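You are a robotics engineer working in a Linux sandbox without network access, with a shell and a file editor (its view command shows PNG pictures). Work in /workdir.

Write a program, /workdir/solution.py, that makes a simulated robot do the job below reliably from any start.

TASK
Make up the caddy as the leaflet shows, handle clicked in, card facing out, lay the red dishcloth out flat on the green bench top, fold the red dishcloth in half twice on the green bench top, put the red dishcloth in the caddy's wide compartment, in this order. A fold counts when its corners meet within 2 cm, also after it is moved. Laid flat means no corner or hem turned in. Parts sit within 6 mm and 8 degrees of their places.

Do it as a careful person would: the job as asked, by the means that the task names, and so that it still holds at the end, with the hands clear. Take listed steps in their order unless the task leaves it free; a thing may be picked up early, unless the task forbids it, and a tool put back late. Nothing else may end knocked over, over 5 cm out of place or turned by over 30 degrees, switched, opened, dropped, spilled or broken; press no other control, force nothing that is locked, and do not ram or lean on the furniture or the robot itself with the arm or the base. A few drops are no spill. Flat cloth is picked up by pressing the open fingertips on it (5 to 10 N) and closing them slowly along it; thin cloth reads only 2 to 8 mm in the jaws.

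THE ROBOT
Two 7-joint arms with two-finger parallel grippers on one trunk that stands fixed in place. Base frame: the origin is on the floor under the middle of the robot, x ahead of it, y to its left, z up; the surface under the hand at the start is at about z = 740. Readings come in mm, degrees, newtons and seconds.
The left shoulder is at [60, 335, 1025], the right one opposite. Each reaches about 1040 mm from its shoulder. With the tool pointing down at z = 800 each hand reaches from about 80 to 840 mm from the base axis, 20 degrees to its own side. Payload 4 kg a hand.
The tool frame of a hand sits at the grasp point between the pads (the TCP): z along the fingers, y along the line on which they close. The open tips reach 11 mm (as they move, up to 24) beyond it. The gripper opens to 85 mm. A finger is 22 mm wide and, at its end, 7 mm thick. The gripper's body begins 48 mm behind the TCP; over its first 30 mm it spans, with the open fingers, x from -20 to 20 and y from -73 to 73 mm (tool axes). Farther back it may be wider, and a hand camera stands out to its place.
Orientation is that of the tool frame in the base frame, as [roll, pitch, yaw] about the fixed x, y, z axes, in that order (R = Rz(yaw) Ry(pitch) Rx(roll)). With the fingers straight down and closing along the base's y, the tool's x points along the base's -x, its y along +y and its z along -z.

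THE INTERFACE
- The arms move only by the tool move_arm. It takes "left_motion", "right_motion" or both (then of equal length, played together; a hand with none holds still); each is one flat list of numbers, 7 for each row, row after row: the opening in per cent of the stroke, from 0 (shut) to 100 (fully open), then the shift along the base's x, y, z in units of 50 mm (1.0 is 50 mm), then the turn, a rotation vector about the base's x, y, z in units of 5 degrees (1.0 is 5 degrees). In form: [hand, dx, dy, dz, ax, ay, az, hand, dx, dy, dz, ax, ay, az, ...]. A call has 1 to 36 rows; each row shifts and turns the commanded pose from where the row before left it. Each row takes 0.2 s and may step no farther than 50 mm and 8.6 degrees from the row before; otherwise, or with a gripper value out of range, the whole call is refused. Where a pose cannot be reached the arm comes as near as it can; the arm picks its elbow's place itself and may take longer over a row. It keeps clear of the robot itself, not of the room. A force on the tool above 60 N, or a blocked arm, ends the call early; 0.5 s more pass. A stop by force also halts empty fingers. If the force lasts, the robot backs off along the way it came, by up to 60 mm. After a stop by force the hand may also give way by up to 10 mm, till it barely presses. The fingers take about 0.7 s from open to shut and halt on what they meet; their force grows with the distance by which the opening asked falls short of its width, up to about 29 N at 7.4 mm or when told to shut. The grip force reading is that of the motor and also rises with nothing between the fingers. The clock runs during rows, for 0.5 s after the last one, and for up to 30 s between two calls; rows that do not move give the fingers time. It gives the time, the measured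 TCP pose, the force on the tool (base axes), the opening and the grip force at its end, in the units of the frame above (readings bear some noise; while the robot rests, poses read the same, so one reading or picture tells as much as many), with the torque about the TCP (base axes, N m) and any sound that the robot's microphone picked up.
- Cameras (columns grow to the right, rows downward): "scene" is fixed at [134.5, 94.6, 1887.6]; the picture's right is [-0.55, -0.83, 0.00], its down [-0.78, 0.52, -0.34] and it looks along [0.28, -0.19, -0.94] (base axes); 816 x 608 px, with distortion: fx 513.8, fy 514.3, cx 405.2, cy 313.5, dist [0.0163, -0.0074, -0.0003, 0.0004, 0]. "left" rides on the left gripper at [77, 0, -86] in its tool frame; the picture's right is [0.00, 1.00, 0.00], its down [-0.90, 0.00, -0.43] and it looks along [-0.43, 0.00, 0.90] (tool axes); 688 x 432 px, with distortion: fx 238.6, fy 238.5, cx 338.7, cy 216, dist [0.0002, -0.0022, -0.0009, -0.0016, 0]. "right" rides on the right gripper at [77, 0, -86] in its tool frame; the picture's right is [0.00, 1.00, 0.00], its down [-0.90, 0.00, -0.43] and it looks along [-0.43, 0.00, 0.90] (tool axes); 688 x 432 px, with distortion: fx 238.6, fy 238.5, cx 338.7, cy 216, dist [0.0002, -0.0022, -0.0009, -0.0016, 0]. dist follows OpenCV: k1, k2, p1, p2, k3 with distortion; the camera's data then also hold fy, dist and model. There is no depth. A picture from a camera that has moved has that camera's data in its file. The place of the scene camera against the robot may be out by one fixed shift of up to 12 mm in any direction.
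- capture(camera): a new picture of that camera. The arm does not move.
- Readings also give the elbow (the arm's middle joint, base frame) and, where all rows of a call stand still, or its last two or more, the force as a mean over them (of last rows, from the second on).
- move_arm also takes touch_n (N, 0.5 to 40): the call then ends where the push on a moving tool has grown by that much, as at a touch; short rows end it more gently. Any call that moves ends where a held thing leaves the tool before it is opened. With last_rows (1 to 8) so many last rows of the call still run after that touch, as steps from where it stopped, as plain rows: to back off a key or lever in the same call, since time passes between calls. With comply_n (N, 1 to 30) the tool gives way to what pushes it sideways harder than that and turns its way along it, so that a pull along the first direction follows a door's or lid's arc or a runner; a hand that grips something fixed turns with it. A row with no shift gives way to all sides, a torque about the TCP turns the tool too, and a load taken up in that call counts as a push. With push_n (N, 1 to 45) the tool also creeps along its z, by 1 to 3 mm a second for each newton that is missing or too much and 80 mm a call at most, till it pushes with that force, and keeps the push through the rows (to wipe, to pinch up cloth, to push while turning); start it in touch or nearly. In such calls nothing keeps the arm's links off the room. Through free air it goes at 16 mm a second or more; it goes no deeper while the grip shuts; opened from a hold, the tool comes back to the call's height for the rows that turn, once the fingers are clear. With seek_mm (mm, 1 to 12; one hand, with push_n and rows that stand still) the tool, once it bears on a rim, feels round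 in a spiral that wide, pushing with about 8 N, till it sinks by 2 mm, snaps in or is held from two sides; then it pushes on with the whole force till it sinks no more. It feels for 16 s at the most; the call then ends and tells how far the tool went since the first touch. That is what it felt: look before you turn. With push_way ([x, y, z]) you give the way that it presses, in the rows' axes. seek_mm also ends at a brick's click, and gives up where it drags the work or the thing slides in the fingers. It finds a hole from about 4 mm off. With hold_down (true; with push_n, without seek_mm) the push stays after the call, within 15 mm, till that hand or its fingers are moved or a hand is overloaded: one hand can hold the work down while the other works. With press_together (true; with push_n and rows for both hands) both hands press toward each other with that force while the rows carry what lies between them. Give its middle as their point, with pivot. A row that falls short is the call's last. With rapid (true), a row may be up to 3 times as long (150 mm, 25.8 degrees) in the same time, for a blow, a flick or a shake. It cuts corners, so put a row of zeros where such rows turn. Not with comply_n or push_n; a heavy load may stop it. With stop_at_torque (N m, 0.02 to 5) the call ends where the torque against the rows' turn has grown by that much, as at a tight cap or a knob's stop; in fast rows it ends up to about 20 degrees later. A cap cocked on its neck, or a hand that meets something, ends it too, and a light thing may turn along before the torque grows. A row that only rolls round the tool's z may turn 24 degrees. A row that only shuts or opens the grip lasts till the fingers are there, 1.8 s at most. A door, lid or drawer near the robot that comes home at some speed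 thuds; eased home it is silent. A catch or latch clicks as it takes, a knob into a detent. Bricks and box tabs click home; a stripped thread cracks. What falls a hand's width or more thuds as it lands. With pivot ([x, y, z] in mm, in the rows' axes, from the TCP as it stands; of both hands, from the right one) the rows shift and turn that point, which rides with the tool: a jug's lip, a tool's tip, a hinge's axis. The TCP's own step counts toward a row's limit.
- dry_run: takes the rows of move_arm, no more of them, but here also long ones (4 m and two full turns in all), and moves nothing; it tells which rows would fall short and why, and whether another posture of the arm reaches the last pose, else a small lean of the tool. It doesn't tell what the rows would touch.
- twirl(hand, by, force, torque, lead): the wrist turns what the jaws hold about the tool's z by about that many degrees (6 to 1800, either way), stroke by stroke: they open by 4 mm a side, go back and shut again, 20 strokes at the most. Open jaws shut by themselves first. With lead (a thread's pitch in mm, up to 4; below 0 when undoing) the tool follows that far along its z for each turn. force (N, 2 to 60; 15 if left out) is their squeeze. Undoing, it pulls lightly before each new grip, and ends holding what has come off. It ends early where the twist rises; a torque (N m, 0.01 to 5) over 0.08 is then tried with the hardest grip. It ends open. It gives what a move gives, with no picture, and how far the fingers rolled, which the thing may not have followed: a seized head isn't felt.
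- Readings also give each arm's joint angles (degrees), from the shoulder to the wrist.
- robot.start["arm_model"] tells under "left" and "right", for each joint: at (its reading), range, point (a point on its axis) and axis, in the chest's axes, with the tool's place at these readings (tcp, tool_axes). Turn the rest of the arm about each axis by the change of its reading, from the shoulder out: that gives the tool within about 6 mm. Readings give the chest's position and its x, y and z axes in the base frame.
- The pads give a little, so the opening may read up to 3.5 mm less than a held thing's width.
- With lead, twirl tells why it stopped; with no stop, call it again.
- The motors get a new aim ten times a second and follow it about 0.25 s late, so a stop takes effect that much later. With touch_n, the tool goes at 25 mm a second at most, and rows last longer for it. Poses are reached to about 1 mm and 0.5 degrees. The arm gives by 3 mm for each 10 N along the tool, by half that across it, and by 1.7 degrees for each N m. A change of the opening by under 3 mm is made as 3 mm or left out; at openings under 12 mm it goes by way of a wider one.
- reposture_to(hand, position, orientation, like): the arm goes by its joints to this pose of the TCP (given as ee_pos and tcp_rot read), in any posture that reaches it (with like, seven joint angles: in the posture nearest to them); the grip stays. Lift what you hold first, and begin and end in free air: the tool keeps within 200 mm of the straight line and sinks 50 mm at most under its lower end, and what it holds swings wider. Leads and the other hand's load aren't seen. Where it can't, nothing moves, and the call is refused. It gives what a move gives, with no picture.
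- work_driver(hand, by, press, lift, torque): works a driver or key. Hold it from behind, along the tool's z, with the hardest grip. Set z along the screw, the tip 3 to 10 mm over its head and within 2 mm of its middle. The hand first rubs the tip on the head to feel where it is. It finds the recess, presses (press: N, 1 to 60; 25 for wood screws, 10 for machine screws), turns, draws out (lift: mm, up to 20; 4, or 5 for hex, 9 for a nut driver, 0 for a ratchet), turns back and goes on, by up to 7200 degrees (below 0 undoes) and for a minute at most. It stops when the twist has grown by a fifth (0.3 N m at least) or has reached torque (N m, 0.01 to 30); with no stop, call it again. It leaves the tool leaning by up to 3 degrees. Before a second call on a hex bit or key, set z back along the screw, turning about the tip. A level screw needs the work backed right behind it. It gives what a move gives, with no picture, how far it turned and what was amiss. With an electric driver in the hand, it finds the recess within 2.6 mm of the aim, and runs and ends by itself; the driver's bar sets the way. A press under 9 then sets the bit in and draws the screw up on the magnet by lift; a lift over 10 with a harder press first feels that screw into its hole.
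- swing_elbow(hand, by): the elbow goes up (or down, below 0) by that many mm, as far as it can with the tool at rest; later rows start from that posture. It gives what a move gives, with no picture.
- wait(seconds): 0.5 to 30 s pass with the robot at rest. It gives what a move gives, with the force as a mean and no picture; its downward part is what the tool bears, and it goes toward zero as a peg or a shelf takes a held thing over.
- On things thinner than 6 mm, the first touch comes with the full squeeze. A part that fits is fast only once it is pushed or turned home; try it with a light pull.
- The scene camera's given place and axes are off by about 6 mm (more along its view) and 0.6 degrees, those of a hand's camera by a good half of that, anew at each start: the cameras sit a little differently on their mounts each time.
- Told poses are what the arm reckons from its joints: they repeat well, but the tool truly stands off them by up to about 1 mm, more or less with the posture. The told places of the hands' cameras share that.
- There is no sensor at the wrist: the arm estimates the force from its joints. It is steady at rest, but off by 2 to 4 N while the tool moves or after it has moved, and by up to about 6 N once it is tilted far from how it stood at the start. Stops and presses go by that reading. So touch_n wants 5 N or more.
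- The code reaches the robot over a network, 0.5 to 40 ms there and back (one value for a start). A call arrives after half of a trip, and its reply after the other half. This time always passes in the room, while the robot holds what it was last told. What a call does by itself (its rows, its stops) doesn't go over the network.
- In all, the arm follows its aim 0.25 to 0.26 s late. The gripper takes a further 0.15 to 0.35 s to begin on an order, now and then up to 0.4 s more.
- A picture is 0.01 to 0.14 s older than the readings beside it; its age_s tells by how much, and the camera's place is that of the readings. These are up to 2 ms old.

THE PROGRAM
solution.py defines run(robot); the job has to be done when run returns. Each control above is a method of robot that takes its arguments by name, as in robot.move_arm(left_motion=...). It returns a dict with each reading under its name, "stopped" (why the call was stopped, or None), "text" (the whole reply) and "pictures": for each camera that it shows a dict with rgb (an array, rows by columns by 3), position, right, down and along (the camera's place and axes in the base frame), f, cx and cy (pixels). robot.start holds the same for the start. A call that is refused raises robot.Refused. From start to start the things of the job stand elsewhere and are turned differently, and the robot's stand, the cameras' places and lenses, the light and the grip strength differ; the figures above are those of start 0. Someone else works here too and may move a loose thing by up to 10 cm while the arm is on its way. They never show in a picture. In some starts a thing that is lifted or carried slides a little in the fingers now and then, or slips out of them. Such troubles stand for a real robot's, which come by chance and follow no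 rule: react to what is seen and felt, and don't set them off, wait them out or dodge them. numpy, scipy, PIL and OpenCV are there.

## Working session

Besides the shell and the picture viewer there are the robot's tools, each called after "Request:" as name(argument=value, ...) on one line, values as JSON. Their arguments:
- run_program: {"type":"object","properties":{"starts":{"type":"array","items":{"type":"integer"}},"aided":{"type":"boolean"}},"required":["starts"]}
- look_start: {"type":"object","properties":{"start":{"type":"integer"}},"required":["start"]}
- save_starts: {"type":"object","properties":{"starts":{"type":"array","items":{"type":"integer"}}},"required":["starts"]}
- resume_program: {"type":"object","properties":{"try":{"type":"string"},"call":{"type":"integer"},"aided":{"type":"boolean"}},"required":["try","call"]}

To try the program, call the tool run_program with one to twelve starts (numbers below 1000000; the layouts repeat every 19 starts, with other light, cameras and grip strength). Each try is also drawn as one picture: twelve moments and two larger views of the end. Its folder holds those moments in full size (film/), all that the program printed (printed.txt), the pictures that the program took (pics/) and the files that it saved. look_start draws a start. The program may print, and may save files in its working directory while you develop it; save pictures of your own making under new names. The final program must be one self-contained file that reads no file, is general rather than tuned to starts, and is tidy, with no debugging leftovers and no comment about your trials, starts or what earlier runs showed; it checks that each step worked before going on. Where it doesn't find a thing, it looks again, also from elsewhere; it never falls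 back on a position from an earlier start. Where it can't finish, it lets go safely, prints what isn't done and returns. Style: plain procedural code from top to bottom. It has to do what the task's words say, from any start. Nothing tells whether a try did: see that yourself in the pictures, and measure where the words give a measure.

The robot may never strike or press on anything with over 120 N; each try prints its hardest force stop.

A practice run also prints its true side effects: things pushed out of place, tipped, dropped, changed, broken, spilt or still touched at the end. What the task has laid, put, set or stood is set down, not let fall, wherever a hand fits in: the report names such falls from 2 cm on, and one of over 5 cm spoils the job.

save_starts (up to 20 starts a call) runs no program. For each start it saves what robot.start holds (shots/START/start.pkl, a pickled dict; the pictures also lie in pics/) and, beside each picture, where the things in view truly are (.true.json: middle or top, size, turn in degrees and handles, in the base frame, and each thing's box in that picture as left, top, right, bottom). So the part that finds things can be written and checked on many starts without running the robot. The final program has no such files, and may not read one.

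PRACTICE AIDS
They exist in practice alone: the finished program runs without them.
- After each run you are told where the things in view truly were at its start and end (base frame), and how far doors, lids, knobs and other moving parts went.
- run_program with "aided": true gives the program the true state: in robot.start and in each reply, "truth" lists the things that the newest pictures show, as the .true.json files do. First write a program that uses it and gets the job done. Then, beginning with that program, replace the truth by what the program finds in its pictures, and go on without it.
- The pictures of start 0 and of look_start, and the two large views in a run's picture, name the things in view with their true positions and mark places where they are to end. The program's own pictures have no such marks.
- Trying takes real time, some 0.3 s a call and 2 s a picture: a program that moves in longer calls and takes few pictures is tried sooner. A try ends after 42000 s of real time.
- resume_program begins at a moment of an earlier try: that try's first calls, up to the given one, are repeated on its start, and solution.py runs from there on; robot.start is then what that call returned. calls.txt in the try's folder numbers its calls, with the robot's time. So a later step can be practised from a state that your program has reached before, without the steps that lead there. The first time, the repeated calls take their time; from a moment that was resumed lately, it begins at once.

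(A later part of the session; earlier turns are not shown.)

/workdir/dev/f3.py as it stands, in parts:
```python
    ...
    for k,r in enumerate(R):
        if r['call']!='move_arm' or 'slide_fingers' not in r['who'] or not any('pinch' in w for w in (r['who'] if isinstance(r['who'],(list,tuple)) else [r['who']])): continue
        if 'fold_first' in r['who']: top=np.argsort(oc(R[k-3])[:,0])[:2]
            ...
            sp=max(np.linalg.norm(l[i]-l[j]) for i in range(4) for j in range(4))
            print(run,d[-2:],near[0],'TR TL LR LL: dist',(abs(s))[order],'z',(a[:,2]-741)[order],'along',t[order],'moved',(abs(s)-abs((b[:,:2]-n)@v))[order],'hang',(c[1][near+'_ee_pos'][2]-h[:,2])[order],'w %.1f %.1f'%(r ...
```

Request:
run_program(starts=[79,80,81,82,83,84,85,86,87,88,89,90], aided=true)

```text
start 79: the program ran to its end; ended at 603 s after 316 calls; force stops 0; side effects: none; picture: runs/075_start79/film.png
truly, at the start (base frame, mm): teal caddy middle [438.0, -163.0, 760.0], turned 178.0 degrees; white caddy insert middle [450.0, 404.0, 771.0], turned 3.0 degrees; dish gel bottle middle [347.0, 471.0, 810.0], turned -87.0 degrees; scouring powder tub middle [351.0, 399.0, 796.0], turned -87.0 degrees; pot brush middle [354.0, 327.0, 790.0], turned -87.0 degrees; combo price card middle [281.0, 446.0, 773.0], turned -87.0 degrees; green scouring pad middle [286.0, 334.0, 771.0], turned -87.0 degrees; teal caddy handle middle [515.0, 408.0, 811.0], turned 3.0 degrees; red dishcloth middle [417.0, 52.0, 758.0], its own corners [[378.0, 103.0, 741.0], [349.0, -29.0, 742.0], [440.0, -38.0, 787.0], [492.0, 121.0, 741.0]], 34% lying open; green bench top top [620.0, 65.0, 740.0], turned 90.0 degrees; caddy's wide compartment top [388.0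, -150.0, 744.0], turned 178.0 degrees; caddy leaflet middle [773.0, 38.0, 873.0], turned -102.0 degrees; caddy parts tray middle [400.0, 402.0, 755.0], turned -87.0 degrees
truly, at the end (base frame, mm): teal caddy middle [389.0, -259.0, 760.0], turned 180.0 degrees; white caddy insert middle [498.0, -247.0, 769.0], turned 180.0 degrees; dish gel bottle middle [504.0, -183.0, 808.0], turned 179.0 degrees; scouring powder tub middle [504.0, -249.0, 794.0], turned 177.0 degrees; pot brush middle [503.0, -312.0, 788.0], turned 180.0 degrees; combo price card middle [339.0, -137.0, 779.0], turned 180.0 degrees; green scouring pad middle [337.0, -368.0, 777.0], turned 180.0 degrees; teal caddy handle middle [447.0, -248.0, 809.0], turned 179.0 degrees; red dishcloth middle [335.0, -241.0, 749.0], its own corners [[263.0, -307.0, 745.0], [264.0, -305.0, 747.0], [261.0, -314.0, 748.0], [275.0, -302.0, 766.0]], 25% lying open; green bench top top [620.0, 65.0, 740.0], turned 90.0 degrees; caddy's wide compartment top [339.0, -247.0, 744.0], turned 180.0 degrees; caddy parts tray middle [402.0, 402.0, 755.0], turned -87.0 degrees; yellow t-shirt middle [748.0, 460.0, 772.0], its own corners (two of the hem, then the upper outer ends) [[669.0, 455.0, 741.0], [741.0, 463.0, 741.0], [797.0, 361.0, 741.0], [693.0, 537.0, 741.0]], the middle of its top edge [832.0, 437.0, 745.0], 20% lying open

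start 80: the program ran to its end; ended at 696 s after 362 calls; force stops 0; side effects: dishcloth is still touched; picture: runs/075_start80/film.png
truly, at the start (base frame, mm): teal caddy middle [465.0, -222.0, 760.0], turned -50.0 degrees; white caddy insert middle [455.0, 387.0, 771.0], turned 4.0 degrees; dish gel bottle middle [351.0, 453.0, 810.0], turned -86.0 degrees; scouring powder tub middle [355.0, 381.0, 796.0], turned -86.0 degrees; pot brush middle [360.0, 309.0, 790.0], turned -86.0 degrees; combo price card middle [285.0, 427.0, 773.0], turned -86.0 degrees; green scouring pad middle [291.0, 315.0, 771.0], turned -86.0 degrees; teal caddy handle middle [520.0, 391.0, 811.0], turned 4.0 degrees; red dishcloth middle [423.0, 44.0, 757.0], its own corners [[382.0, 91.0, 741.0], [358.0, -45.0, 747.0], [457.0, -66.0, 771.0], [514.0, 124.0, 741.0]], 34% lying open; green bench top top [620.0, 65.0, 740.0], turned 90.0 degrees; caddy's wide compartment top [488.0, -268.0, 744.0], turned -50.0 degrees; caddy parts tray middle [405.0, 384.0, 755.0], turned -86.0 degrees; caddy leaflet middle [815.0, 35.0, 873.0], turned -100.0 degrees; yellow t-shirt middle [748.0, 460.0, 772.0], its own corners (two of the hem, then the upper outer ends) [[669.0, 455.0, 741.0], [741.0, 463.0, 741.0], [797.0, 361.0, 741.0], [693.0, 537.0, 741.0]], the middle of its top edge [832.0, 437.0, 745.0], 20% lying open
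truly, at the end (base frame, mm): teal caddy middle [387.0, -392.0, 760.0], turned 0.0 degrees; white caddy insert middle [277.0, -401.0, 769.0], turned 0.0 degrees; dish gel bottle middle [271.0, -463.0, 808.0], turned 0.0 degrees; pot brush middle [270.0, -339.0, 788.0], turned -1.0 degrees; combo price card middle [437.0, -512.0, 780.0], turned 0.0 degrees; teal caddy handle middle [329.0, -403.0, 809.0], turned 0.0 degrees; red dishcloth middle [401.0, 2.0, 745.0], its own corners [[334.0, 113.0, 742.0], [324.0, -105.0, 746.0], [323.0, -105.0, 744.0], [337.0, 122.0, 742.0]], 41% lying open; caddy leaflet middle [815.0, 35.0, 873.0], turned -100.0 degrees; caddy parts tray middle [406.0, 384.0, 755.0], turned -86.0 degrees
EXC tion.py", line 157, in play
    reply = note(state["robot"].move_arm(**motion, **options))
  File "solution.py", line 1793, in note
    if _time.time() - _T0 > 47 * 60: raise RuntimeError("wall budget")
                                     ^^^^^^^^^^^^^^^^^^^^^^^^^^^^^^^^^
RuntimeError: wall budget

start 81: the program ran to its end; ended at 291 s after 172 calls; force stops 0; side effects: none; picture: runs/075_start81/film.png
truly, at the start (base frame, mm): teal caddy middle [413.0, -153.0, 760.0], turned 89.0 degrees; white caddy insert middle [446.0, 411.0, 771.0], turned 11.0 degrees; dish gel bottle middle [334.0, 462.0, 810.0], turned -79.0 degrees; scouring powder tub middle [347.0, 392.0, 796.0], turned -79.0 degrees; pot brush middle [361.0, 321.0, 790.0], turned -79.0 degrees; combo price card middle [272.0, 428.0, 773.0], turned -79.0 degrees; green scouring pad middle [293.0, 318.0, 771.0], turned -79.0 degrees; teal caddy handle middle [509.0, 423.0, 811.0], turned 11.0 degrees; red dishcloth middle [446.0, 72.0, 761.0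], its own corners [[406.0, 126.0, 741.0], [374.0, 4.0, 766.0], [418.0, -4.0, 782.0], [532.0, 109.0, 741.0]], 28% lying open; green bench top top [620.0, 65.0, 740.0], turned 90.0 degrees; caddy's wide compartment top [426.0, -103.0, 744.0], turned 89.0 degrees; caddy parts tray middle [396.0, 401.0, 755.0], turned -79.0 degrees; caddy leaflet middle [743.0, 17.0, 873.0], turned -107.0 degrees; yellow t-shirt middle [748.0, 460.0, 772.0], its own corners (two of the hem, then the upper outer ends) [[669.0, 455.0, 741.0], [741.0, 463.0, 741.0], [797.0, 361.0, 741.0], [693.0, 537.0, 741.0]], the middle of its top edge [832.0, 437.0, 745.0], 20% lying open
truly, at the end (base frame, mm): teal caddy middle [382.0, -154.0, 760.0], turned -88.0 degrees; white caddy insert middle [364.0, -45.0, 785.0], turned -88.0 degrees; dish gel bottle middle [334.0, 462.0, 810.0], turned -79.0 degrees; scouring powder tub middle [347.0, 392.0, 796.0], turned -79.0 degrees; pot brush middle [361.0, 321.0, 790.0], turned -79.0 degrees; combo price card middle [272.0, 428.0, 773.0], turned -79.0 degrees; green scouring pad middle [293.0, 318.0, 771.0], turned -79.0 degrees; teal caddy handle middle [509.0, 423.0, 811.0], turned 11.0 degrees; red dishcloth middle [445.0, 74.0, 759.0], its own corners [[406.0, 126.0, 741.0], [385.0, 2.0, 742.0], [416.0, 5.0, 772.0], [532.0, 109.0, 741.0]], 28% lying open; green bench top top [620.0, 65.0, 740.0], turned 90.0 degrees; caddy's wide compartment top [372.0, -204.0, 744.0], turned -88.0 degrees; caddy parts tray middle [396.0, 401.0, 755.0], turned -79.0 degrees; yellow t-shirt middle [748.0, 460.0, 772.0], its own corners (two of the hem, then the upper outer ends) [[669.0, 455.0, 741.0], [741.0, 463.0, 741.0], [797.0, 361.0, 741.0], [693.0, 537.0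, 741.0]], the middle of its top edge [832.0, 437.0, 745.0], 20% lying open; caddy leaflet middle [743.0, 17.0, 873.0], turned -107.0 degrees

start 82: the program ran to its end; ended at 745 s after 385 calls; force stops 0; side effects: caddy is still touched; picture: runs/075_start82/film.png
truly, at the start (base frame, mm): teal caddy middle [437.0, -378.0, 760.0], turned -128.0 degrees; white caddy insert middle [452.0, 388.0, 771.0], turned -4.0 degrees; dish gel bottle middle [357.0, 467.0, 810.0], turned -94.0 degrees; scouring powder tub middle [352.0, 395.0, 796.0], turned -94.0 degrees; pot brush middle [347.0, 323.0, 790.0], turned -94.0 degrees; combo price card middle [289.0, 450.0, 773.0], turned -94.0 degrees; green scouring pad middle [280.0, 338.0, 771.0], turned -94.0 degrees; teal caddy handle middle [517.0, 383.0, 811.0], turned -4.0 degrees; red dishcloth middle [434.0, 63.0, 759.0], its own corners [[385.0, 143.0, 741.0], [371.0, 28.0, 756.0], [403.0, -5.0, 752.0], [533.0, 85.0, 741.0]], 27% lying open; green bench top top [620.0, 65.0, 740.0], turned 90.0 degrees; caddy's wide compartment top [397.0, -410.0, 744.0], turned -128.0 degrees; caddy leaflet middle [694.0, 124.0, 873.0], turned -89.0 degrees; caddy parts tray middle [402.0, 391.0, 755.0], turned -94.0 degrees
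truly, at the end (base frame, mm): teal caddy middle [388.0, -394.0, 760.0], turned 0.0 degrees; white caddy insert middle [277.0, -408.0, 769.0], turned 0.0 degrees; dish gel bottle middle [269.0, -474.0, 808.0], turned 6.0 degrees; scouring powder tub middle [269.0, -406.0, 794.0], turned 1.0 degrees; pot brush middle [269.0, -344.0, 788.0], turned 2.0 degrees; combo price card middle [439.0, -515.0, 780.0], turned 0.0 degrees; green scouring pad middle [437.0, -287.0, 777.0], turned 0.0 degrees; teal caddy handle middle [330.0, -405.0, 809.0], turned 0.0 degrees; red dishcloth middle [385.0, 26.0, 745.0], its own corners [[324.0, -47.0, 741.0], [316.0, -43.0, 741.0], [322.0, -51.0, 744.0], [318.0, -45.0, 745.0]], 25% lying open; green bench top top [620.0, 65.0, 740.0], turned 90.0 degrees; caddy's wide compartment top [438.0, -405.0, 744.0], turned 0.0 degrees; caddy parts tray middle [404.0, 391.0, 755.0], turned -94.0 degrees; yellow t-shirt middle [748.0, 460.0, 772.0], its own corners (two of the hem, then the upper outer ends) [[669.0, 455.0, 741.0], [741.0, 463.0, 741.0], [797.0, 361.0, 741.0], [693.0, 537.0, 741.0]], the middle of its top edge [832.0, 437.0, 745.0], 20% lying open
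EXC tion.py", line 157, in play
    reply = note(state["robot"].move_arm(**motion, **options))
  File "solution.py", line 1793, in note
    if _time.time() - _T0 > 47 * 60: raise RuntimeError("wall budget")
                                     ^^^^^^^^^^^^^^^^^^^^^^^^^^^^^^^^^
RuntimeError: wall budget

start 83: the program ran to its end; ended at 687 s after 351 calls; force stops 0; side effects: dishcloth is still touched; picture: runs/075_start83/film.png
truly, at the start (base frame, mm): teal caddy middle [451.0, -239.0, 760.0], turned -149.0 degrees; white caddy insert middle [462.0, 368.0, 771.0], turned -5.0 degrees; dish gel bottle middle [369.0, 449.0, 810.0], turned -95.0 degrees; scouring powder tub middle [362.0, 378.0, 796.0], turned -95.0 degrees; pot brush middle [356.0, 306.0, 790.0], turned -95.0 degrees; combo price card middle [300.0, 434.0, 773.0], turned -95.0 degrees; green scouring pad middle [289.0, 322.0, 771.0], turned -95.0 degrees; teal caddy handle middle [527.0, 362.0, 811.0], turned -5.0 degrees; red dishcloth middle [494.0, 119.0, 759.0], its own corners [[474.0, 167.0, 741.0], [429.0, 39.0, 742.0], [464.0, 19.0, 769.0], [597.0, 169.0, 741.0]], 31% lying open; green bench top top [620.0, 65.0, 740.0], turned 90.0 degrees; caddy's wide compartment top [402.0, -255.0, 744.0], turned -149.0 degrees; caddy parts tray middle [412.0, 373.0, 755.0], turned -95.0 degrees; caddy leaflet middle [816.0, 27.0, 873.0], turned -95.0 degrees
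truly, at the end (base frame, mm): teal caddy middle [390.0, -392.0, 760.0], turned -1.0 degrees; white caddy insert middle [279.0, -399.0, 769.0], turned -1.0 degrees; dish gel bottle middle [270.0, -464.0, 808.0], turned -6.0 degrees; scouring powder tub middle [271.0, -400.0, 794.0], turned -2.0 degrees; pot brush middle [273.0, -337.0, 788.0], turned -1.0 degrees; combo price card middle [437.0, -514.0, 779.0], turned -1.0 degrees; green scouring pad middle [441.0, -286.0, 777.0], turned -1.0 degrees; teal caddy handle middle [332.0, -403.0, 809.0], turned -1.0 degrees; red dishcloth middle [400.0, 1.0, 744.0], its own corners [[331.0, 148.0, 741.0], [333.0, 149.0, 745.0], [335.0, -144.0, 755.0], [337.0, -141.0, 751.0]], 49% lying open; green bench top top [620.0, 65.0, 740.0], turned 90.0 degrees; caddy's wide compartment top [440.0, -404.0, 744.0], turned -1.0 degrees; caddy parts tray middle [413.0, 373.0, 755.0], turned -95.0 degrees; caddy leaflet middle [816.0, 27.0, 873.0], turned -95.0 degrees; yellow t-shirt middle [748.0, 460.0, 772.0], its own corners (two of the hem, then the upper outer ends) [[669.0, 455.0, 741.0], [741.0, 463.0, 741.0], [797.0, 361.0, 741.0], [693.0, 537.0, 741.0]], the middle of its top edge [832.0, 437.0, 745.0], 20% lying open
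EXC tion.py", line 157, in play
    reply = note(state["robot"].move_arm(**motion, **options))
  File "solution.py", line 1793, in note
    if _time.time() - _T0 > 47 * 60: raise RuntimeError("wall budget")
                                     ^^^^^^^^^^^^^^^^^^^^^^^^^^^^^^^^^
RuntimeError: wall budget

start 84: the program ran to its end; ended at 594 s after 303 calls; force stops 0; side effects: none; picture: runs/075_start84/film.png
truly, at the start (base frame, mm): teal caddy middle [556.0, -203.0, 760.0], turned -19.0 degrees; white caddy insert middle [537.0, 457.0, 771.0], turned 3.0 degrees; dish gel bottle middle [434.0, 524.0, 810.0], turned -87.0 degrees; scouring powder tub middle [437.0, 452.0, 796.0], turned -87.0 degrees; pot brush middle [441.0, 380.0, 790.0], turned -87.0 degrees; combo price card middle [368.0, 499.0, 773.0], turned -87.0 degrees; green scouring pad middle [373.0, 387.0, 771.0], turned -87.0 degrees; teal caddy handle middle [602.0, 461.0, 811.0], turned 3.0 degrees; red dishcloth middle [555.0, 116.0, 757.0], its own corners [[515.0, 171.0, 741.0], [501.0, 42.0, 747.0], [553.0, 1.0, 741.0], [658.0, 165.0, 741.0]], 31% lying open; green bench top top [720.0, 115.0, 740.0], turned 90.0 degrees; caddy's wide compartment top [600.0, -230.0, 744.0], turned -19.0 degrees; caddy parts tray middle [487.0, 455.0, 755.0], turned -87.0 degrees; caddy leaflet middle [892.0, 123.0, 873.0], turned -83.0 degrees
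truly, at the end (base frame, mm): teal caddy middle [490.0, -259.0, 760.0], turned -180.0 degrees; white caddy insert middle [596.0, -245.0, 769.0], turned -179.0 degrees; dish gel bottle middle [603.0, -180.0, 808.0], turned -179.0 degrees; scouring powder tub middle [603.0, -243.0, 794.0], turned -177.0 degrees; pot brush middle [605.0, -309.0, 788.0], turned -178.0 degrees; combo price card middle [438.0, -139.0, 779.0], turned -180.0 degrees; green scouring pad middle [441.0, -369.0, 777.0], turned -180.0 degrees; teal caddy handle middle [548.0, -248.0, 809.0], turned -180.0 degrees; red dishcloth middle [433.0, -254.0, 750.0], its own corners [[378.0, -331.0, 745.0], [379.0, -334.0, 747.0], [361.0, -325.0, 745.0], [374.0, -325.0, 750.0]], 25% lying open; green bench top top [720.0, 115.0, 740.0], turned 90.0 degrees; caddy's wide compartment top [440.0, -248.0, 744.0], turned -180.0 degrees; caddy parts tray middle [487.0, 455.0, 755.0], turned -87.0 degrees

start 85: the program ran to its end; ended at 707 s after 377 calls; force stops 0; side effects: dishcloth is still touched; picture: runs/075_start85/film.png
truly, at the start (base frame, mm): teal caddy middle [441.0, -133.0, 760.0], turned -13.0 degrees; white caddy insert middle [451.0, 359.0, 771.0], turned -5.0 degrees; dish gel bottle middle [359.0, 440.0, 810.0], turned -95.0 degrees; scouring powder tub middle [352.0, 369.0, 796.0], turned -95.0 degrees; pot brush middle [345.0, 297.0, 790.0], turned -95.0 degrees; combo price card middle [290.0, 425.0, 773.0], turned -95.0 degrees; green scouring pad middle [278.0, 313.0, 771.0], turned -95.0 degrees; teal caddy handle middle [516.0, 353.0, 811.0], turned -5.0 degrees; red dishcloth middle [466.0, 57.0, 762.0], its own corners [[437.0, 105.0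, 741.0], [397.0, -25.0, 750.0], [448.0, -49.0, 786.0], [559.0, 117.0, 741.0]], 30% lying open; green bench top top [620.0, 65.0, 740.0], turned 90.0 degrees; caddy's wide compartment top [487.0, -156.0, 744.0], turned -13.0 degrees; caddy parts tray middle [401.0, 364.0, 755.0], turned -95.0 degrees; caddy leaflet middle [800.0, 75.0, 873.0], turned -103.0 degrees; yellow t-shirt middle [748.0, 460.0, 772.0], its own corners (two of the hem, then the upper outer ends) [[669.0, 455.0, 741.0], [741.0, 463.0, 741.0], [797.0, 361.0, 741.0], [693.0, 537.0, 741.0]], the middle of its top edge [832.0, 437.0, 745.0], 20% lying open
truly, at the end (base frame, mm): teal caddy middle [386.0, -394.0, 760.0], turned 0.0 degrees; white caddy insert middle [276.0, -404.0, 769.0], turned 0.0 degrees; dish gel bottle middle [269.0, -467.0, 808.0], turned -5.0 degrees; scouring powder tub middle [269.0, -404.0, 794.0], turned 0.0 degrees; pot brush middle [271.0, -339.0, 788.0], turned 0.0 degrees; combo price card middle [434.0, -515.0, 779.0], turned 0.0 degrees; green scouring pad middle [437.0, -286.0, 777.0], turned 0.0 degrees; teal caddy handle middle [328.0, -405.0, 809.0], turned 0.0 degrees; red dishcloth middle [373.0, 42.0, 749.0], its own corners [[313.0, -37.0, 743.0], [322.0, -39.0, 741.0], [276.0, 19.0, 741.0], [280.0, 23.0, 743.0]], 25% lying open; green bench top top [620.0, 65.0, 740.0], turned 90.0 degrees; caddy's wide compartment top [436.0, -405.0, 744.0], turned 0.0 degrees; caddy parts tray middle [403.0, 364.0, 755.0], turned -96.0 degrees; caddy leaflet middle [800.0, 75.0, 873.0], turned -103.0 degrees
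EXC tion.py", line 157, in play
    reply = note(state["robot"].move_arm(**motion, **options))
  File "solution.py", line 1793, in note
    if _time.time() - _T0 > 47 * 60: raise RuntimeError("wall budget")
                                     ^^^^^^^^^^^^^^^^^^^^^^^^^^^^^^^^^
RuntimeError: wall budget

start 86: the program ran to its end; ended at 479 s after 256 calls; force stops 0; side effects: none; picture: runs/075_start86/film.png
truly, at the start (base frame, mm): teal caddy middle [525.0, -181.0, 760.0], turned -88.0 degrees; white caddy insert middle [492.0, 391.0, 771.0], turned -6.0 degrees; dish gel bottle middle [401.0, 473.0, 810.0], turned -96.0 degrees; scouring powder tub middle [393.0, 401.0, 796.0], turned -96.0 degrees; pot brush middle [385.0, 330.0, 790.0], turned -96.0 degrees; combo price card middle [331.0, 458.0, 773.0], turned -96.0 degrees; green scouring pad middle [319.0, 347.0, 771.0], turned -96.0 degrees; teal caddy handle middle [557.0, 384.0, 811.0], turned -6.0 degrees; red dishcloth middle [491.0, 35.0, 760.0], its own corners [[448.0, 84.0, 741.0], [418.0, -28.0, 769.0], [491.0, -79.0, 772.0], [585.0, 82.0, 741.0]], 30% lying open; green bench top top [670.0, 65.0, 740.0], turned 90.0 degrees; caddy's wide compartment top [515.0, -232.0, 744.0], turned -88.0 degrees; caddy parts tray middle [443.0, 396.0, 755.0], turned -96.0 degrees; caddy leaflet middle [845.0, 15.0, 873.0], turned -92.0 degrees
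truly, at the end (base frame, mm): teal caddy middle [422.0, -286.0, 760.0], turned 0.0 degrees; white caddy insert middle [313.0, -296.0, 769.0], turned 0.0 degrees; dish gel bottle middle [305.0, -360.0, 808.0], turned 0.0 degrees; scouring powder tub middle [307.0, -296.0, 794.0], turned 1.0 degrees; pot brush middle [307.0, -231.0, 788.0], turned 0.0 degrees; combo price card middle [471.0, -407.0, 779.0], turned 0.0 degrees; green scouring pad middle [470.0, -177.0, 787.0], turned 2.0 degrees; teal caddy handle middle [364.0, -297.0, 809.0], turned 0.0 degrees; red dishcloth middle [472.0, 5.0, 755.0], its own corners [[459.0, 68.0, 741.0], [375.0, -37.0, 754.0], [425.0, -119.0, 741.0], [590.0, 27.0, 741.0]], 35% lying open; green bench top top [670.0, 65.0, 740.0], turned 90.0 degrees; caddy's wide compartment top [472.0, -297.0, 744.0], turned 0.0 degrees; caddy parts tray middle [443.0, 396.0, 755.0], turned -96.0 degrees; yellow t-shirt middle [798.0, 460.0, 772.0], its own corners (two of the hem, then the upper outer ends) [[719.0, 455.0, 741.0], [791.0, 463.0, 741.0], [847.0, 361.0, 741.0], [743.0, 537.0, 741.0]], the middle of its top edge [882.0, 437.0, 745.0], 20% lying open

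start 87: the program ran to its end; ended at 687 s after 339 calls; force stops 0; side effects: dishcloth is still touched; picture: runs/075_start87/film.png
truly, at the start (base frame, mm): teal caddy middle [415.0, -249.0, 760.0], turned 99.0 degrees; white caddy insert middle [442.0, 445.0, 771.0], turned -4.0 degrees; dish gel bottle middle [348.0, 524.0, 810.0], turned -94.0 degrees; scouring powder tub middle [343.0, 452.0, 796.0], turned -94.0 degrees; pot brush middle [338.0, 380.0, 790.0], turned -94.0 degrees; combo price card middle [279.0, 507.0, 773.0], turned -94.0 degrees; green scouring pad middle [270.0, 395.0, 771.0], turned -94.0 degrees; teal caddy handle middle [507.0, 440.0, 811.0], turned -4.0 degrees; red dishcloth middle [465.0, 91.0, 758.0], its own corners [[431.0, 136.0, 741.0], [393.0, 15.0, 742.0], [457.0, 11.0, 785.0], [554.0, 151.0, 741.0]], 30% lying open; green bench top top [620.0, 115.0, 740.0], turned 90.0 degrees; caddy's wide compartment top [419.0, -198.0, 744.0], turned 99.0 degrees; caddy leaflet middle [706.0, 162.0, 873.0], turned -95.0 degrees; caddy parts tray middle [392.0, 449.0, 755.0], turned -94.0 degrees
truly, at the end (base frame, mm): teal caddy middle [386.0, -344.0, 760.0], turned 0.0 degrees; white caddy insert middle [276.0, -353.0, 769.0], turned -1.0 degrees; dish gel bottle middle [269.0, -415.0, 808.0], turned -1.0 degrees; scouring powder tub middle [270.0, -352.0, 794.0], turned -7.0 degrees; pot brush middle [270.0, -290.0, 788.0], turned -7.0 degrees; combo price card middle [434.0, -465.0, 779.0], turned 0.0 degrees; green scouring pad middle [436.0, -237.0, 777.0], turned 0.0 degrees; teal caddy handle middle [328.0, -355.0, 809.0], turned 0.0 degrees; red dishcloth middle [391.0, 1.0, 742.0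], its own corners [[536.0, 147.0, 743.0], [536.0, -135.0, 751.0], [241.0, -145.0, 741.0], [246.0, 140.0, 741.0]], 96% lying open; green bench top top [620.0, 115.0, 740.0], turned 90.0 degrees; caddy's wide compartment top [436.0, -355.0, 744.0], turned 0.0 degrees; caddy parts tray middle [393.0, 449.0, 755.0], turned -94.0 degrees; caddy leaflet middle [710.0, 161.0, 873.0], turned -95.0 degrees
EXC tion.py", line 157, in play
    reply = note(state["robot"].move_arm(**motion, **options))
  File "solution.py", line 1793, in note
    if _time.time() - _T0 > 47 * 60: raise RuntimeError("wall budget")
                                     ^^^^^^^^^^^^^^^^^^^^^^^^^^^^^^^^^
RuntimeError: wall budget

start 88: the program ran to its end; ended at 591 s after 304 calls; force stops 0; side effects: none; picture: runs/075_start88/film.png
truly, at the start (base frame, mm): teal caddy middle [444.0, -84.0, 760.0], turned 73.0 degrees; white caddy insert middle [439.0, 502.0, 771.0], turned 6.0 degrees; dish gel bottle middle [332.0, 563.0, 810.0], turned -84.0 degrees; scouring powder tub middle [339.0, 492.0, 796.0], turned -84.0 degrees; pot brush middle [347.0, 420.0, 790.0], turned -84.0 degrees; combo price card middle [267.0, 535.0, 773.0], turned -84.0 degrees; green scouring pad middle [278.0, 423.0, 771.0], turned -84.0 degrees; teal caddy handle middle [504.0, 509.0, 811.0], turned 6.0 degrees; red dishcloth middle [528.0, 169.0, 758.0], its own corners [[496.0, 222.0, 741.0], [464.0, 87.0, 745.0], [496.0, 63.0, 766.0], [634.0, 224.0, 741.0]], 32% lying open; green bench top top [620.0, 165.0, 740.0], turned 90.0 degrees; caddy's wide compartment top [470.0, -40.0, 744.0], turned 73.0 degrees; caddy leaflet middle [784.0, 93.0, 873.0], turned -94.0 degrees; caddy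 parts tray middle [389.0, 497.0, 755.0], turned -84.0 degrees
truly, at the end (base frame, mm): teal caddy middle [388.0, -252.0, 760.0], turned -179.0 degrees; white caddy insert middle [493.0, -236.0, 769.0], turned -179.0 degrees; dish gel bottle middle [496.0, -170.0, 808.0], turned -171.0 degrees; scouring powder tub middle [497.0, -234.0, 794.0], turned -173.0 degrees; pot brush middle [502.0, -298.0, 788.0], turned -176.0 degrees; combo price card middle [335.0, -131.0, 779.0], turned -179.0 degrees; green scouring pad middle [340.0, -361.0, 777.0], turned -180.0 degrees; teal caddy handle middle [446.0, -240.0, 809.0], turned -179.0 degrees; red dishcloth middle [330.0, -247.0, 749.0], its own corners [[269.0, -324.0, 745.0], [268.0, -319.0, 747.0], [261.0, -322.0, 748.0], [275.0, -322.0, 750.0]], 25% lying open; green bench top top [620.0, 165.0, 740.0], turned 90.0 degrees; caddy's wide compartment top [338.0, -241.0, 744.0], turned -179.0 degrees; caddy parts tray middle [390.0, 497.0, 755.0], turned -84.0 degrees; yellow t-shirt middle [748.0, 560.0, 772.0], its own corners (two of the hem, then the upper outer ends) [[669.0, 555.0, 741.0], [741.0, 563.0, 741.0], [797.0, 461.0, 741.0], [693.0, 637.0, 741.0]], the middle of its top edge [832.0, 537.0, 745.0], 20% lying open

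start 89: the program ran to its end; ended at 607 s after 319 calls; force stops 0; side effects: none; picture: runs/075_start89/film.png
truly, at the start (base frame, mm): teal caddy middle [419.0, -128.0, 760.0], turned -13.0 degrees; white caddy insert middle [460.0, 405.0, 771.0], turned 3.0 degrees; dish gel bottle middle [357.0, 472.0, 810.0], turned -87.0 degrees; scouring powder tub middle [360.0, 400.0, 796.0], turned -87.0 degrees; pot brush middle [364.0, 329.0, 790.0], turned -87.0 degrees; combo price card middle [291.0, 447.0, 773.0], turned -87.0 degrees; green scouring pad middle [295.0, 335.0, 771.0], turned -87.0 degrees; teal caddy handle middle [525.0, 408.0, 811.0], turned 3.0 degrees; red dishcloth middle [514.0, 39.0, 761.0], its own corners [[477.0, 107.0, 741.0], [423.0, -10.0, 767.0], [517.0, -74.0, 799.0], [606.0, 53.0, 741.0]], 30% lying open; green bench top top [620.0, 65.0, 740.0], turned 90.0 degrees; caddy's wide compartment top [465.0, -151.0, 744.0], turned -13.0 degrees; caddy leaflet middle [785.0, 110.0, 873.0], turned -77.0 degrees; caddy parts tray middle [410.0, 403.0, 755.0], turned -87.0 degrees; yellow t-shirt middle [748.0, 459.0, 772.0], its own corners (two of the hem, then the upper outer ends) [[669.0, 455.0, 741.0], [741.0, 463.0, 741.0], [797.0, 361.0, 741.0], [693.0, 536.0, 741.0]], the middle of its top edge [832.0, 436.0, 745.0], 20% lying open
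truly, at the end (base frame, mm): teal caddy middle [389.0, -260.0, 760.0], turned -179.0 degrees; white caddy insert middle [494.0, -244.0, 769.0], turned -179.0 degrees; dish gel bottle middle [498.0, -178.0, 808.0], turned -177.0 degrees; scouring powder tub middle [500.0, -242.0, 794.0], turned -175.0 degrees; pot brush middle [503.0, -306.0, 788.0], turned -177.0 degrees; combo price card middle [336.0, -140.0, 779.0], turned -179.0 degrees; green scouring pad middle [341.0, -367.0, 777.0], turned -179.0 degrees; teal caddy handle middle [447.0, -248.0, 809.0], turned -179.0 degrees; red dishcloth middle [336.0, -254.0, 748.0], its own corners [[267.0, -323.0, 745.0], [268.0, -322.0, 747.0], [268.0, -329.0, 749.0], [278.0, -331.0, 750.0]], 26% lying open; green bench top top [620.0, 65.0, 740.0], turned 90.0 degrees; caddy's wide compartment top [339.0, -249.0, 744.0], turned -179.0 degrees; caddy parts tray middle [411.0, 403.0, 755.0], turned -87.0 degrees; yellow t-shirt middle [748.0, 459.0, 772.0], its own corners (two of the hem, then the upper outer ends) [[669.0, 455.0, 741.0], [741.0, 463.0, 741.0], [797.0, 361.0, 741.0], [693.0, 536.0, 741.0]], the middle of its top edge [832.0, 436.0, 745.0], 20% lying open

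start 90: the program ran to its end; ended at 685 s after 352 calls; force stops 0; side effects: dishcloth is still touched; picture: runs/075_start90/film.png
truly, at the start (base frame, mm): teal caddy middle [471.0, -188.0, 760.0], turned 79.0 degrees; white caddy insert middle [448.0, 383.0, 771.0], turned 1.0 degrees; dish gel bottle middle [346.0, 453.0, 810.0], turned -89.0 degrees; scouring powder tub middle [348.0, 381.0, 796.0], turned -89.0 degrees; pot brush middle [349.0, 309.0, 790.0], turned -89.0 degrees; combo price card middle [279.0, 429.0, 773.0], turned -89.0 degrees; green scouring pad middle [281.0, 317.0, 771.0], turned -89.0 degrees; teal caddy handle middle [513.0, 385.0, 811.0], turned 1.0 degrees; red dishcloth middle [473.0, 61.0, 757.0], its own corners [[427.0, 140.0, 741.0], [391.0, -12.0, 743.0], [466.0, -30.0, 784.0], [556.0, 111.0, 741.0]], 32% lying open; green bench top top [620.0, 65.0, 740.0], turned 90.0 degrees; caddy's wide compartment top [492.0, -141.0, 744.0], turned 79.0 degrees; caddy parts tray middle [398.0, 382.0, 755.0], turned -89.0 degrees; caddy leaflet middle [789.0, 90.0, 873.0], turned -75.0 degrees; yellow t-shirt middle [748.0, 460.0, 772.0], its own corners (two of the hem, then the upper outer ends) [[669.0, 455.0, 741.0], [741.0, 463.0, 741.0], [797.0, 361.0, 741.0], [693.0, 537.0, 741.0]], the middle of its top edge [832.0, 437.0, 745.0], 20% lying open
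truly, at the end (base frame, mm): teal caddy middle [386.0, -393.0, 760.0], turned -1.0 degrees; white caddy insert middle [275.0, -400.0, 769.0], turned -1.0 degrees; dish gel bottle middle [266.0, -462.0, 808.0], turned -4.0 degrees; scouring powder tub middle [267.0, -398.0, 794.0], turned -5.0 degrees; pot brush middle [268.0, -338.0, 788.0], turned -2.0 degrees; combo price card middle [433.0, -514.0, 779.0], turned -1.0 degrees; green scouring pad middle [438.0, -286.0, 777.0], turned -1.0 degrees; teal caddy handle middle [328.0, -403.0, 809.0], turned -1.0 degrees; red dishcloth middle [372.0, 44.0, 748.0], its own corners [[271.0, 47.0, 741.0], [315.0, -30.0, 741.0], [315.0, -40.0, 741.0], [274.0, 23.0, 741.0]], 29% lying open; green bench top top [620.0, 65.0, 740.0], turned 90.0 degrees; caddy's wide compartment top [436.0, -405.0, 744.0], turned -1.0 degrees; caddy parts tray middle [400.0, 382.0, 755.0], turned -89.0 degrees; caddy leaflet middle [789.0, 90.0, 873.0], turned -75.0 degrees
EXC tion.py", line 157, in play
    reply = note(state["robot"].move_arm(**motion, **options))
  File "solution.py", line 1793, in note
    if _time.time() - _T0 > 47 * 60: raise RuntimeError("wall budget")
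                                     ^^^^^^^^^^^^^^^^^^^^^^^^^^^^^^^^^
RuntimeError: wall budget
```

```bash
cd /workdir; sed -i "s/not any('pinch' in w for w in (r\['who'\] if isinstance(r\['who'\],(list,tuple)) else \[r\['who'\]\]))/not any('pinch' in w for w in r['who'])/" dev/f3.py; python dev/f3.py 075 2>&1 | sed 's/TR TL LR LL: //; s/\. / /g; s/\.\]/]/g; s/  */ /g' | cut -c1-230; for s in 79 80 82 83 84 85 87 88 89 90; do echo "== $s"; grep -h "FLAT\|FOLDED\|SETBACK\|pressed\|splay\|STOP\|Stopped\|Done" runs/075_start$s/log.txt | awk '/FLAT/{f=1} f' | sed 's/array//g; s/  */ /g' | cut -c1-190; done
```

```text
Traceback (most recent call last):
 File "/workdir/dev/f3.py", line 15, in <module>
 p=R[k-1]; near='left' if p['left_ee_pos'][0]<p['right_ee_pos'][0] else 'right'; far='left' if near=='right' else 'right'
 ~^^^^^^^^^^^^^^^
KeyError: 'left_ee_pos'
== 79
[245 465.7] FLAT
[260 496.1] FOLDED [153.5 302. ] 1.06 jut 4.7
[274 507.1] pressed [(([467.9, -1.4, 759.3, 180.6, -12.3, 0.2]), 69.6, ([-0. , 0.2])), (([356.2, 2.5, 760. , 180.4, 12.5, 0.8]), 69.6, ([-0. , 0.2]))]
[284 532.9] FOLDED [155.5 155.5] 1.10 jut 8.8
[301 570.8] FOLDED [155.6 154.9] 1.10 jut 8.8
[316 603.2] FOLDED [148.4 160.4] 1.06 jut 10.1
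[316 603.2] Done: the caddy is made up and the folded dishcloth lies in its wide compartment.
== 80
[239 450.4] FLAT
[254 482.4] FOLDED [152.8 304. ] 1.07 jut 4.5
[268 494.7] pressed [(([465.6, -2.8, 759.7, 179.5, -12.1, 0.3]), 69.2, ([0. , 0.8])), (([354.5, 1.7, 758.7, 180.1, 12.1, 0.3]), 71.0, ([0., 0.]))]
[278 522.3] FOLDED [179.6 156.4] 1.16 jut 30.3
[278 522.3] SETBACK the dishcloth's corners do not meet
[327 638.5] FLAT
[342 668.0] FOLDED [154.5 305. ] 1.08 jut 6.6
[356 679.6] pressed [(([466.1, 0.1, 759.8, 180.8, -11.9, -0.2]), 69.6, ([-0. , 0.8])), (([354.7, -7.8, 756.6, 180.8, 12. , 0.2]), 80.3, ([-0. , 0.3]))]
== 82
[340 660.4] FLAT
[355 692.0] FOLDED [154.8 303.2] 1.07 jut 5.3
[369 703.2] pressed [(([466.4, -1. , 759.8, 180.3, -11.8, -0.2]), 69.4, ([-0. , 0.1])), (([353.5, 1.3, 759.5, 180.4, 11.8, 0.2]), 70.4, ([-0. , 0.1]))]
[379 729.4] FOLDED [151.3 155.7] 1.05 jut 10.1
== 83
[232 440.1] FLAT
[247 471.6] FOLDED [153. 304.] 1.07 jut 5.2
[261 483.6] pressed [(([466.2, -2.8, 759.5, 180. , -11.8, 0.2]), 70.0, ([0., 0.])), (([354.6, 0.3, 759.3, 179.7, 12.3, 0.1]), 70.4, ([0. , 0.1]))]
[271 510.4] FOLDED [178. 157.] 1.18 jut 28.5
[271 510.4] SETBACK the dishcloth's corners do not meet
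[341 666.6] FLAT
== 84
[232 453.6] FLAT
[247 483.6] FOLDED [154. 304.] 1.08 jut 4.7
[261 493.3] pressed [(([507. , -3. , 759.7, 179.9, -12.2, 0. ]), 69.2, ([-0. , 0.6])), (([394.2, -0.4, 759.5, 180.1, 12.4, 0. ]), 70.4, ([-0. , 0.5]))]
[271 520.0] FOLDED [154.9 158.7] 1.10 jut 9.7
[288 560.0] FOLDED [155.9 159.3] 1.11 jut 11.0
[303 594.0] FOLDED [148.8 161.1] 1.07 jut 15.9
[303 594.0] Done: the caddy is made up and the folded dishcloth lies in its wide compartment.
== 85
[253 467.4] FLAT
[268 499.0] FOLDED [154.7 305.1] 1.08 jut 4.7
[282 509.1] pressed [(([467.2, -3.4, 759.8, 180.5, -12.7, 0.1]), 68.7, ([-0. , 0.7])), (([354.6, -1.9, 760.6, 180.8, 12.1, -0. ]), 70.0, ([ 0. , -0.2]))]
[292 536.1] FOLDED [176.2 162.4] 1.19 jut 29.0
[292 536.1] SETBACK the dishcloth's corners do not meet
[343 652.1] FLAT
[358 683.0] FOLDED [155.4 306.8] 1.09 jut 5.9
[372 692.7] pressed [(([466. , -0.5, 759.5, 179.1, -12.1, 0.1]), 69.6, ([-0. , -0.2])), (([352.5, -8.7, 760.7, 179.2, 12.2, -0.2]), 70.4, ([-0. , -0.9]))]
== 87
== 88
[233 450.0] FLAT
[248 480.7] FOLDED [152.8 305.2] 1.06 jut 4.5
[262 490.8] pressed [(([468.1, 27.9, 759.4, 179.9, -12.4, 0.3]), 69.3, ([0. , 0.2])), (([355.5, 32.2, 759.2, 179.9, 12.2, -0.1]), 70.3, ([0. , 0.2]))]
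[272 517.4] FOLDED [158.8 153.2] 1.11 jut 13.2
[289 557.5] FOLDED [159. 154.] 1.11 jut 13.2
[304 591.2] FOLDED [151.4 154.5] 1.05 jut 16.2
[304 591.2] Done: the caddy is made up and the folded dishcloth lies in its wide compartment.
== 89
[248 467.2] FLAT
[263 499.1] FOLDED [152.7 302.2] 1.07 jut 4.7
[277 508.8] pressed [(([466.5, -2.2, 759.5, 180.5, -12.1, -0.1]), 69.6, ([-0. , 0.5])), (([354.9, 0.8, 759.2, 180.3, 12.3, 0.3]), 70.7, ([ 0. , -0.1]))]
[287 535.0] FOLDED [154. 155.5] 1.08 jut 3.2
[304 573.8] FOLDED [152.9 155.7] 1.08 jut 3.2
[319 606.5] FOLDED [153.1 159.2] 1.09 jut 13.5
[319 606.5] Done: the caddy is made up and the folded dishcloth lies in its wide compartment.
== 90
[303 596.1] FLAT
[318 627.7] FOLDED [153. 303.4] 1.06 jut 7.8
[332 637.6] pressed [(([463.8, -2.8, 760. , 178. , -12. , 0.4]), 69.2, ([-0. , -0.1])), (([351.5, -2.3, 760.3, 178.3, 12.5, -0.5]), 70.9, ([0. , 0.4]))]
[342 664.3] FOLDED [185.1 174.7] 1.25 jut 2.2
[342 664.3] SETBACK the dishcloth's corners do not meet
```

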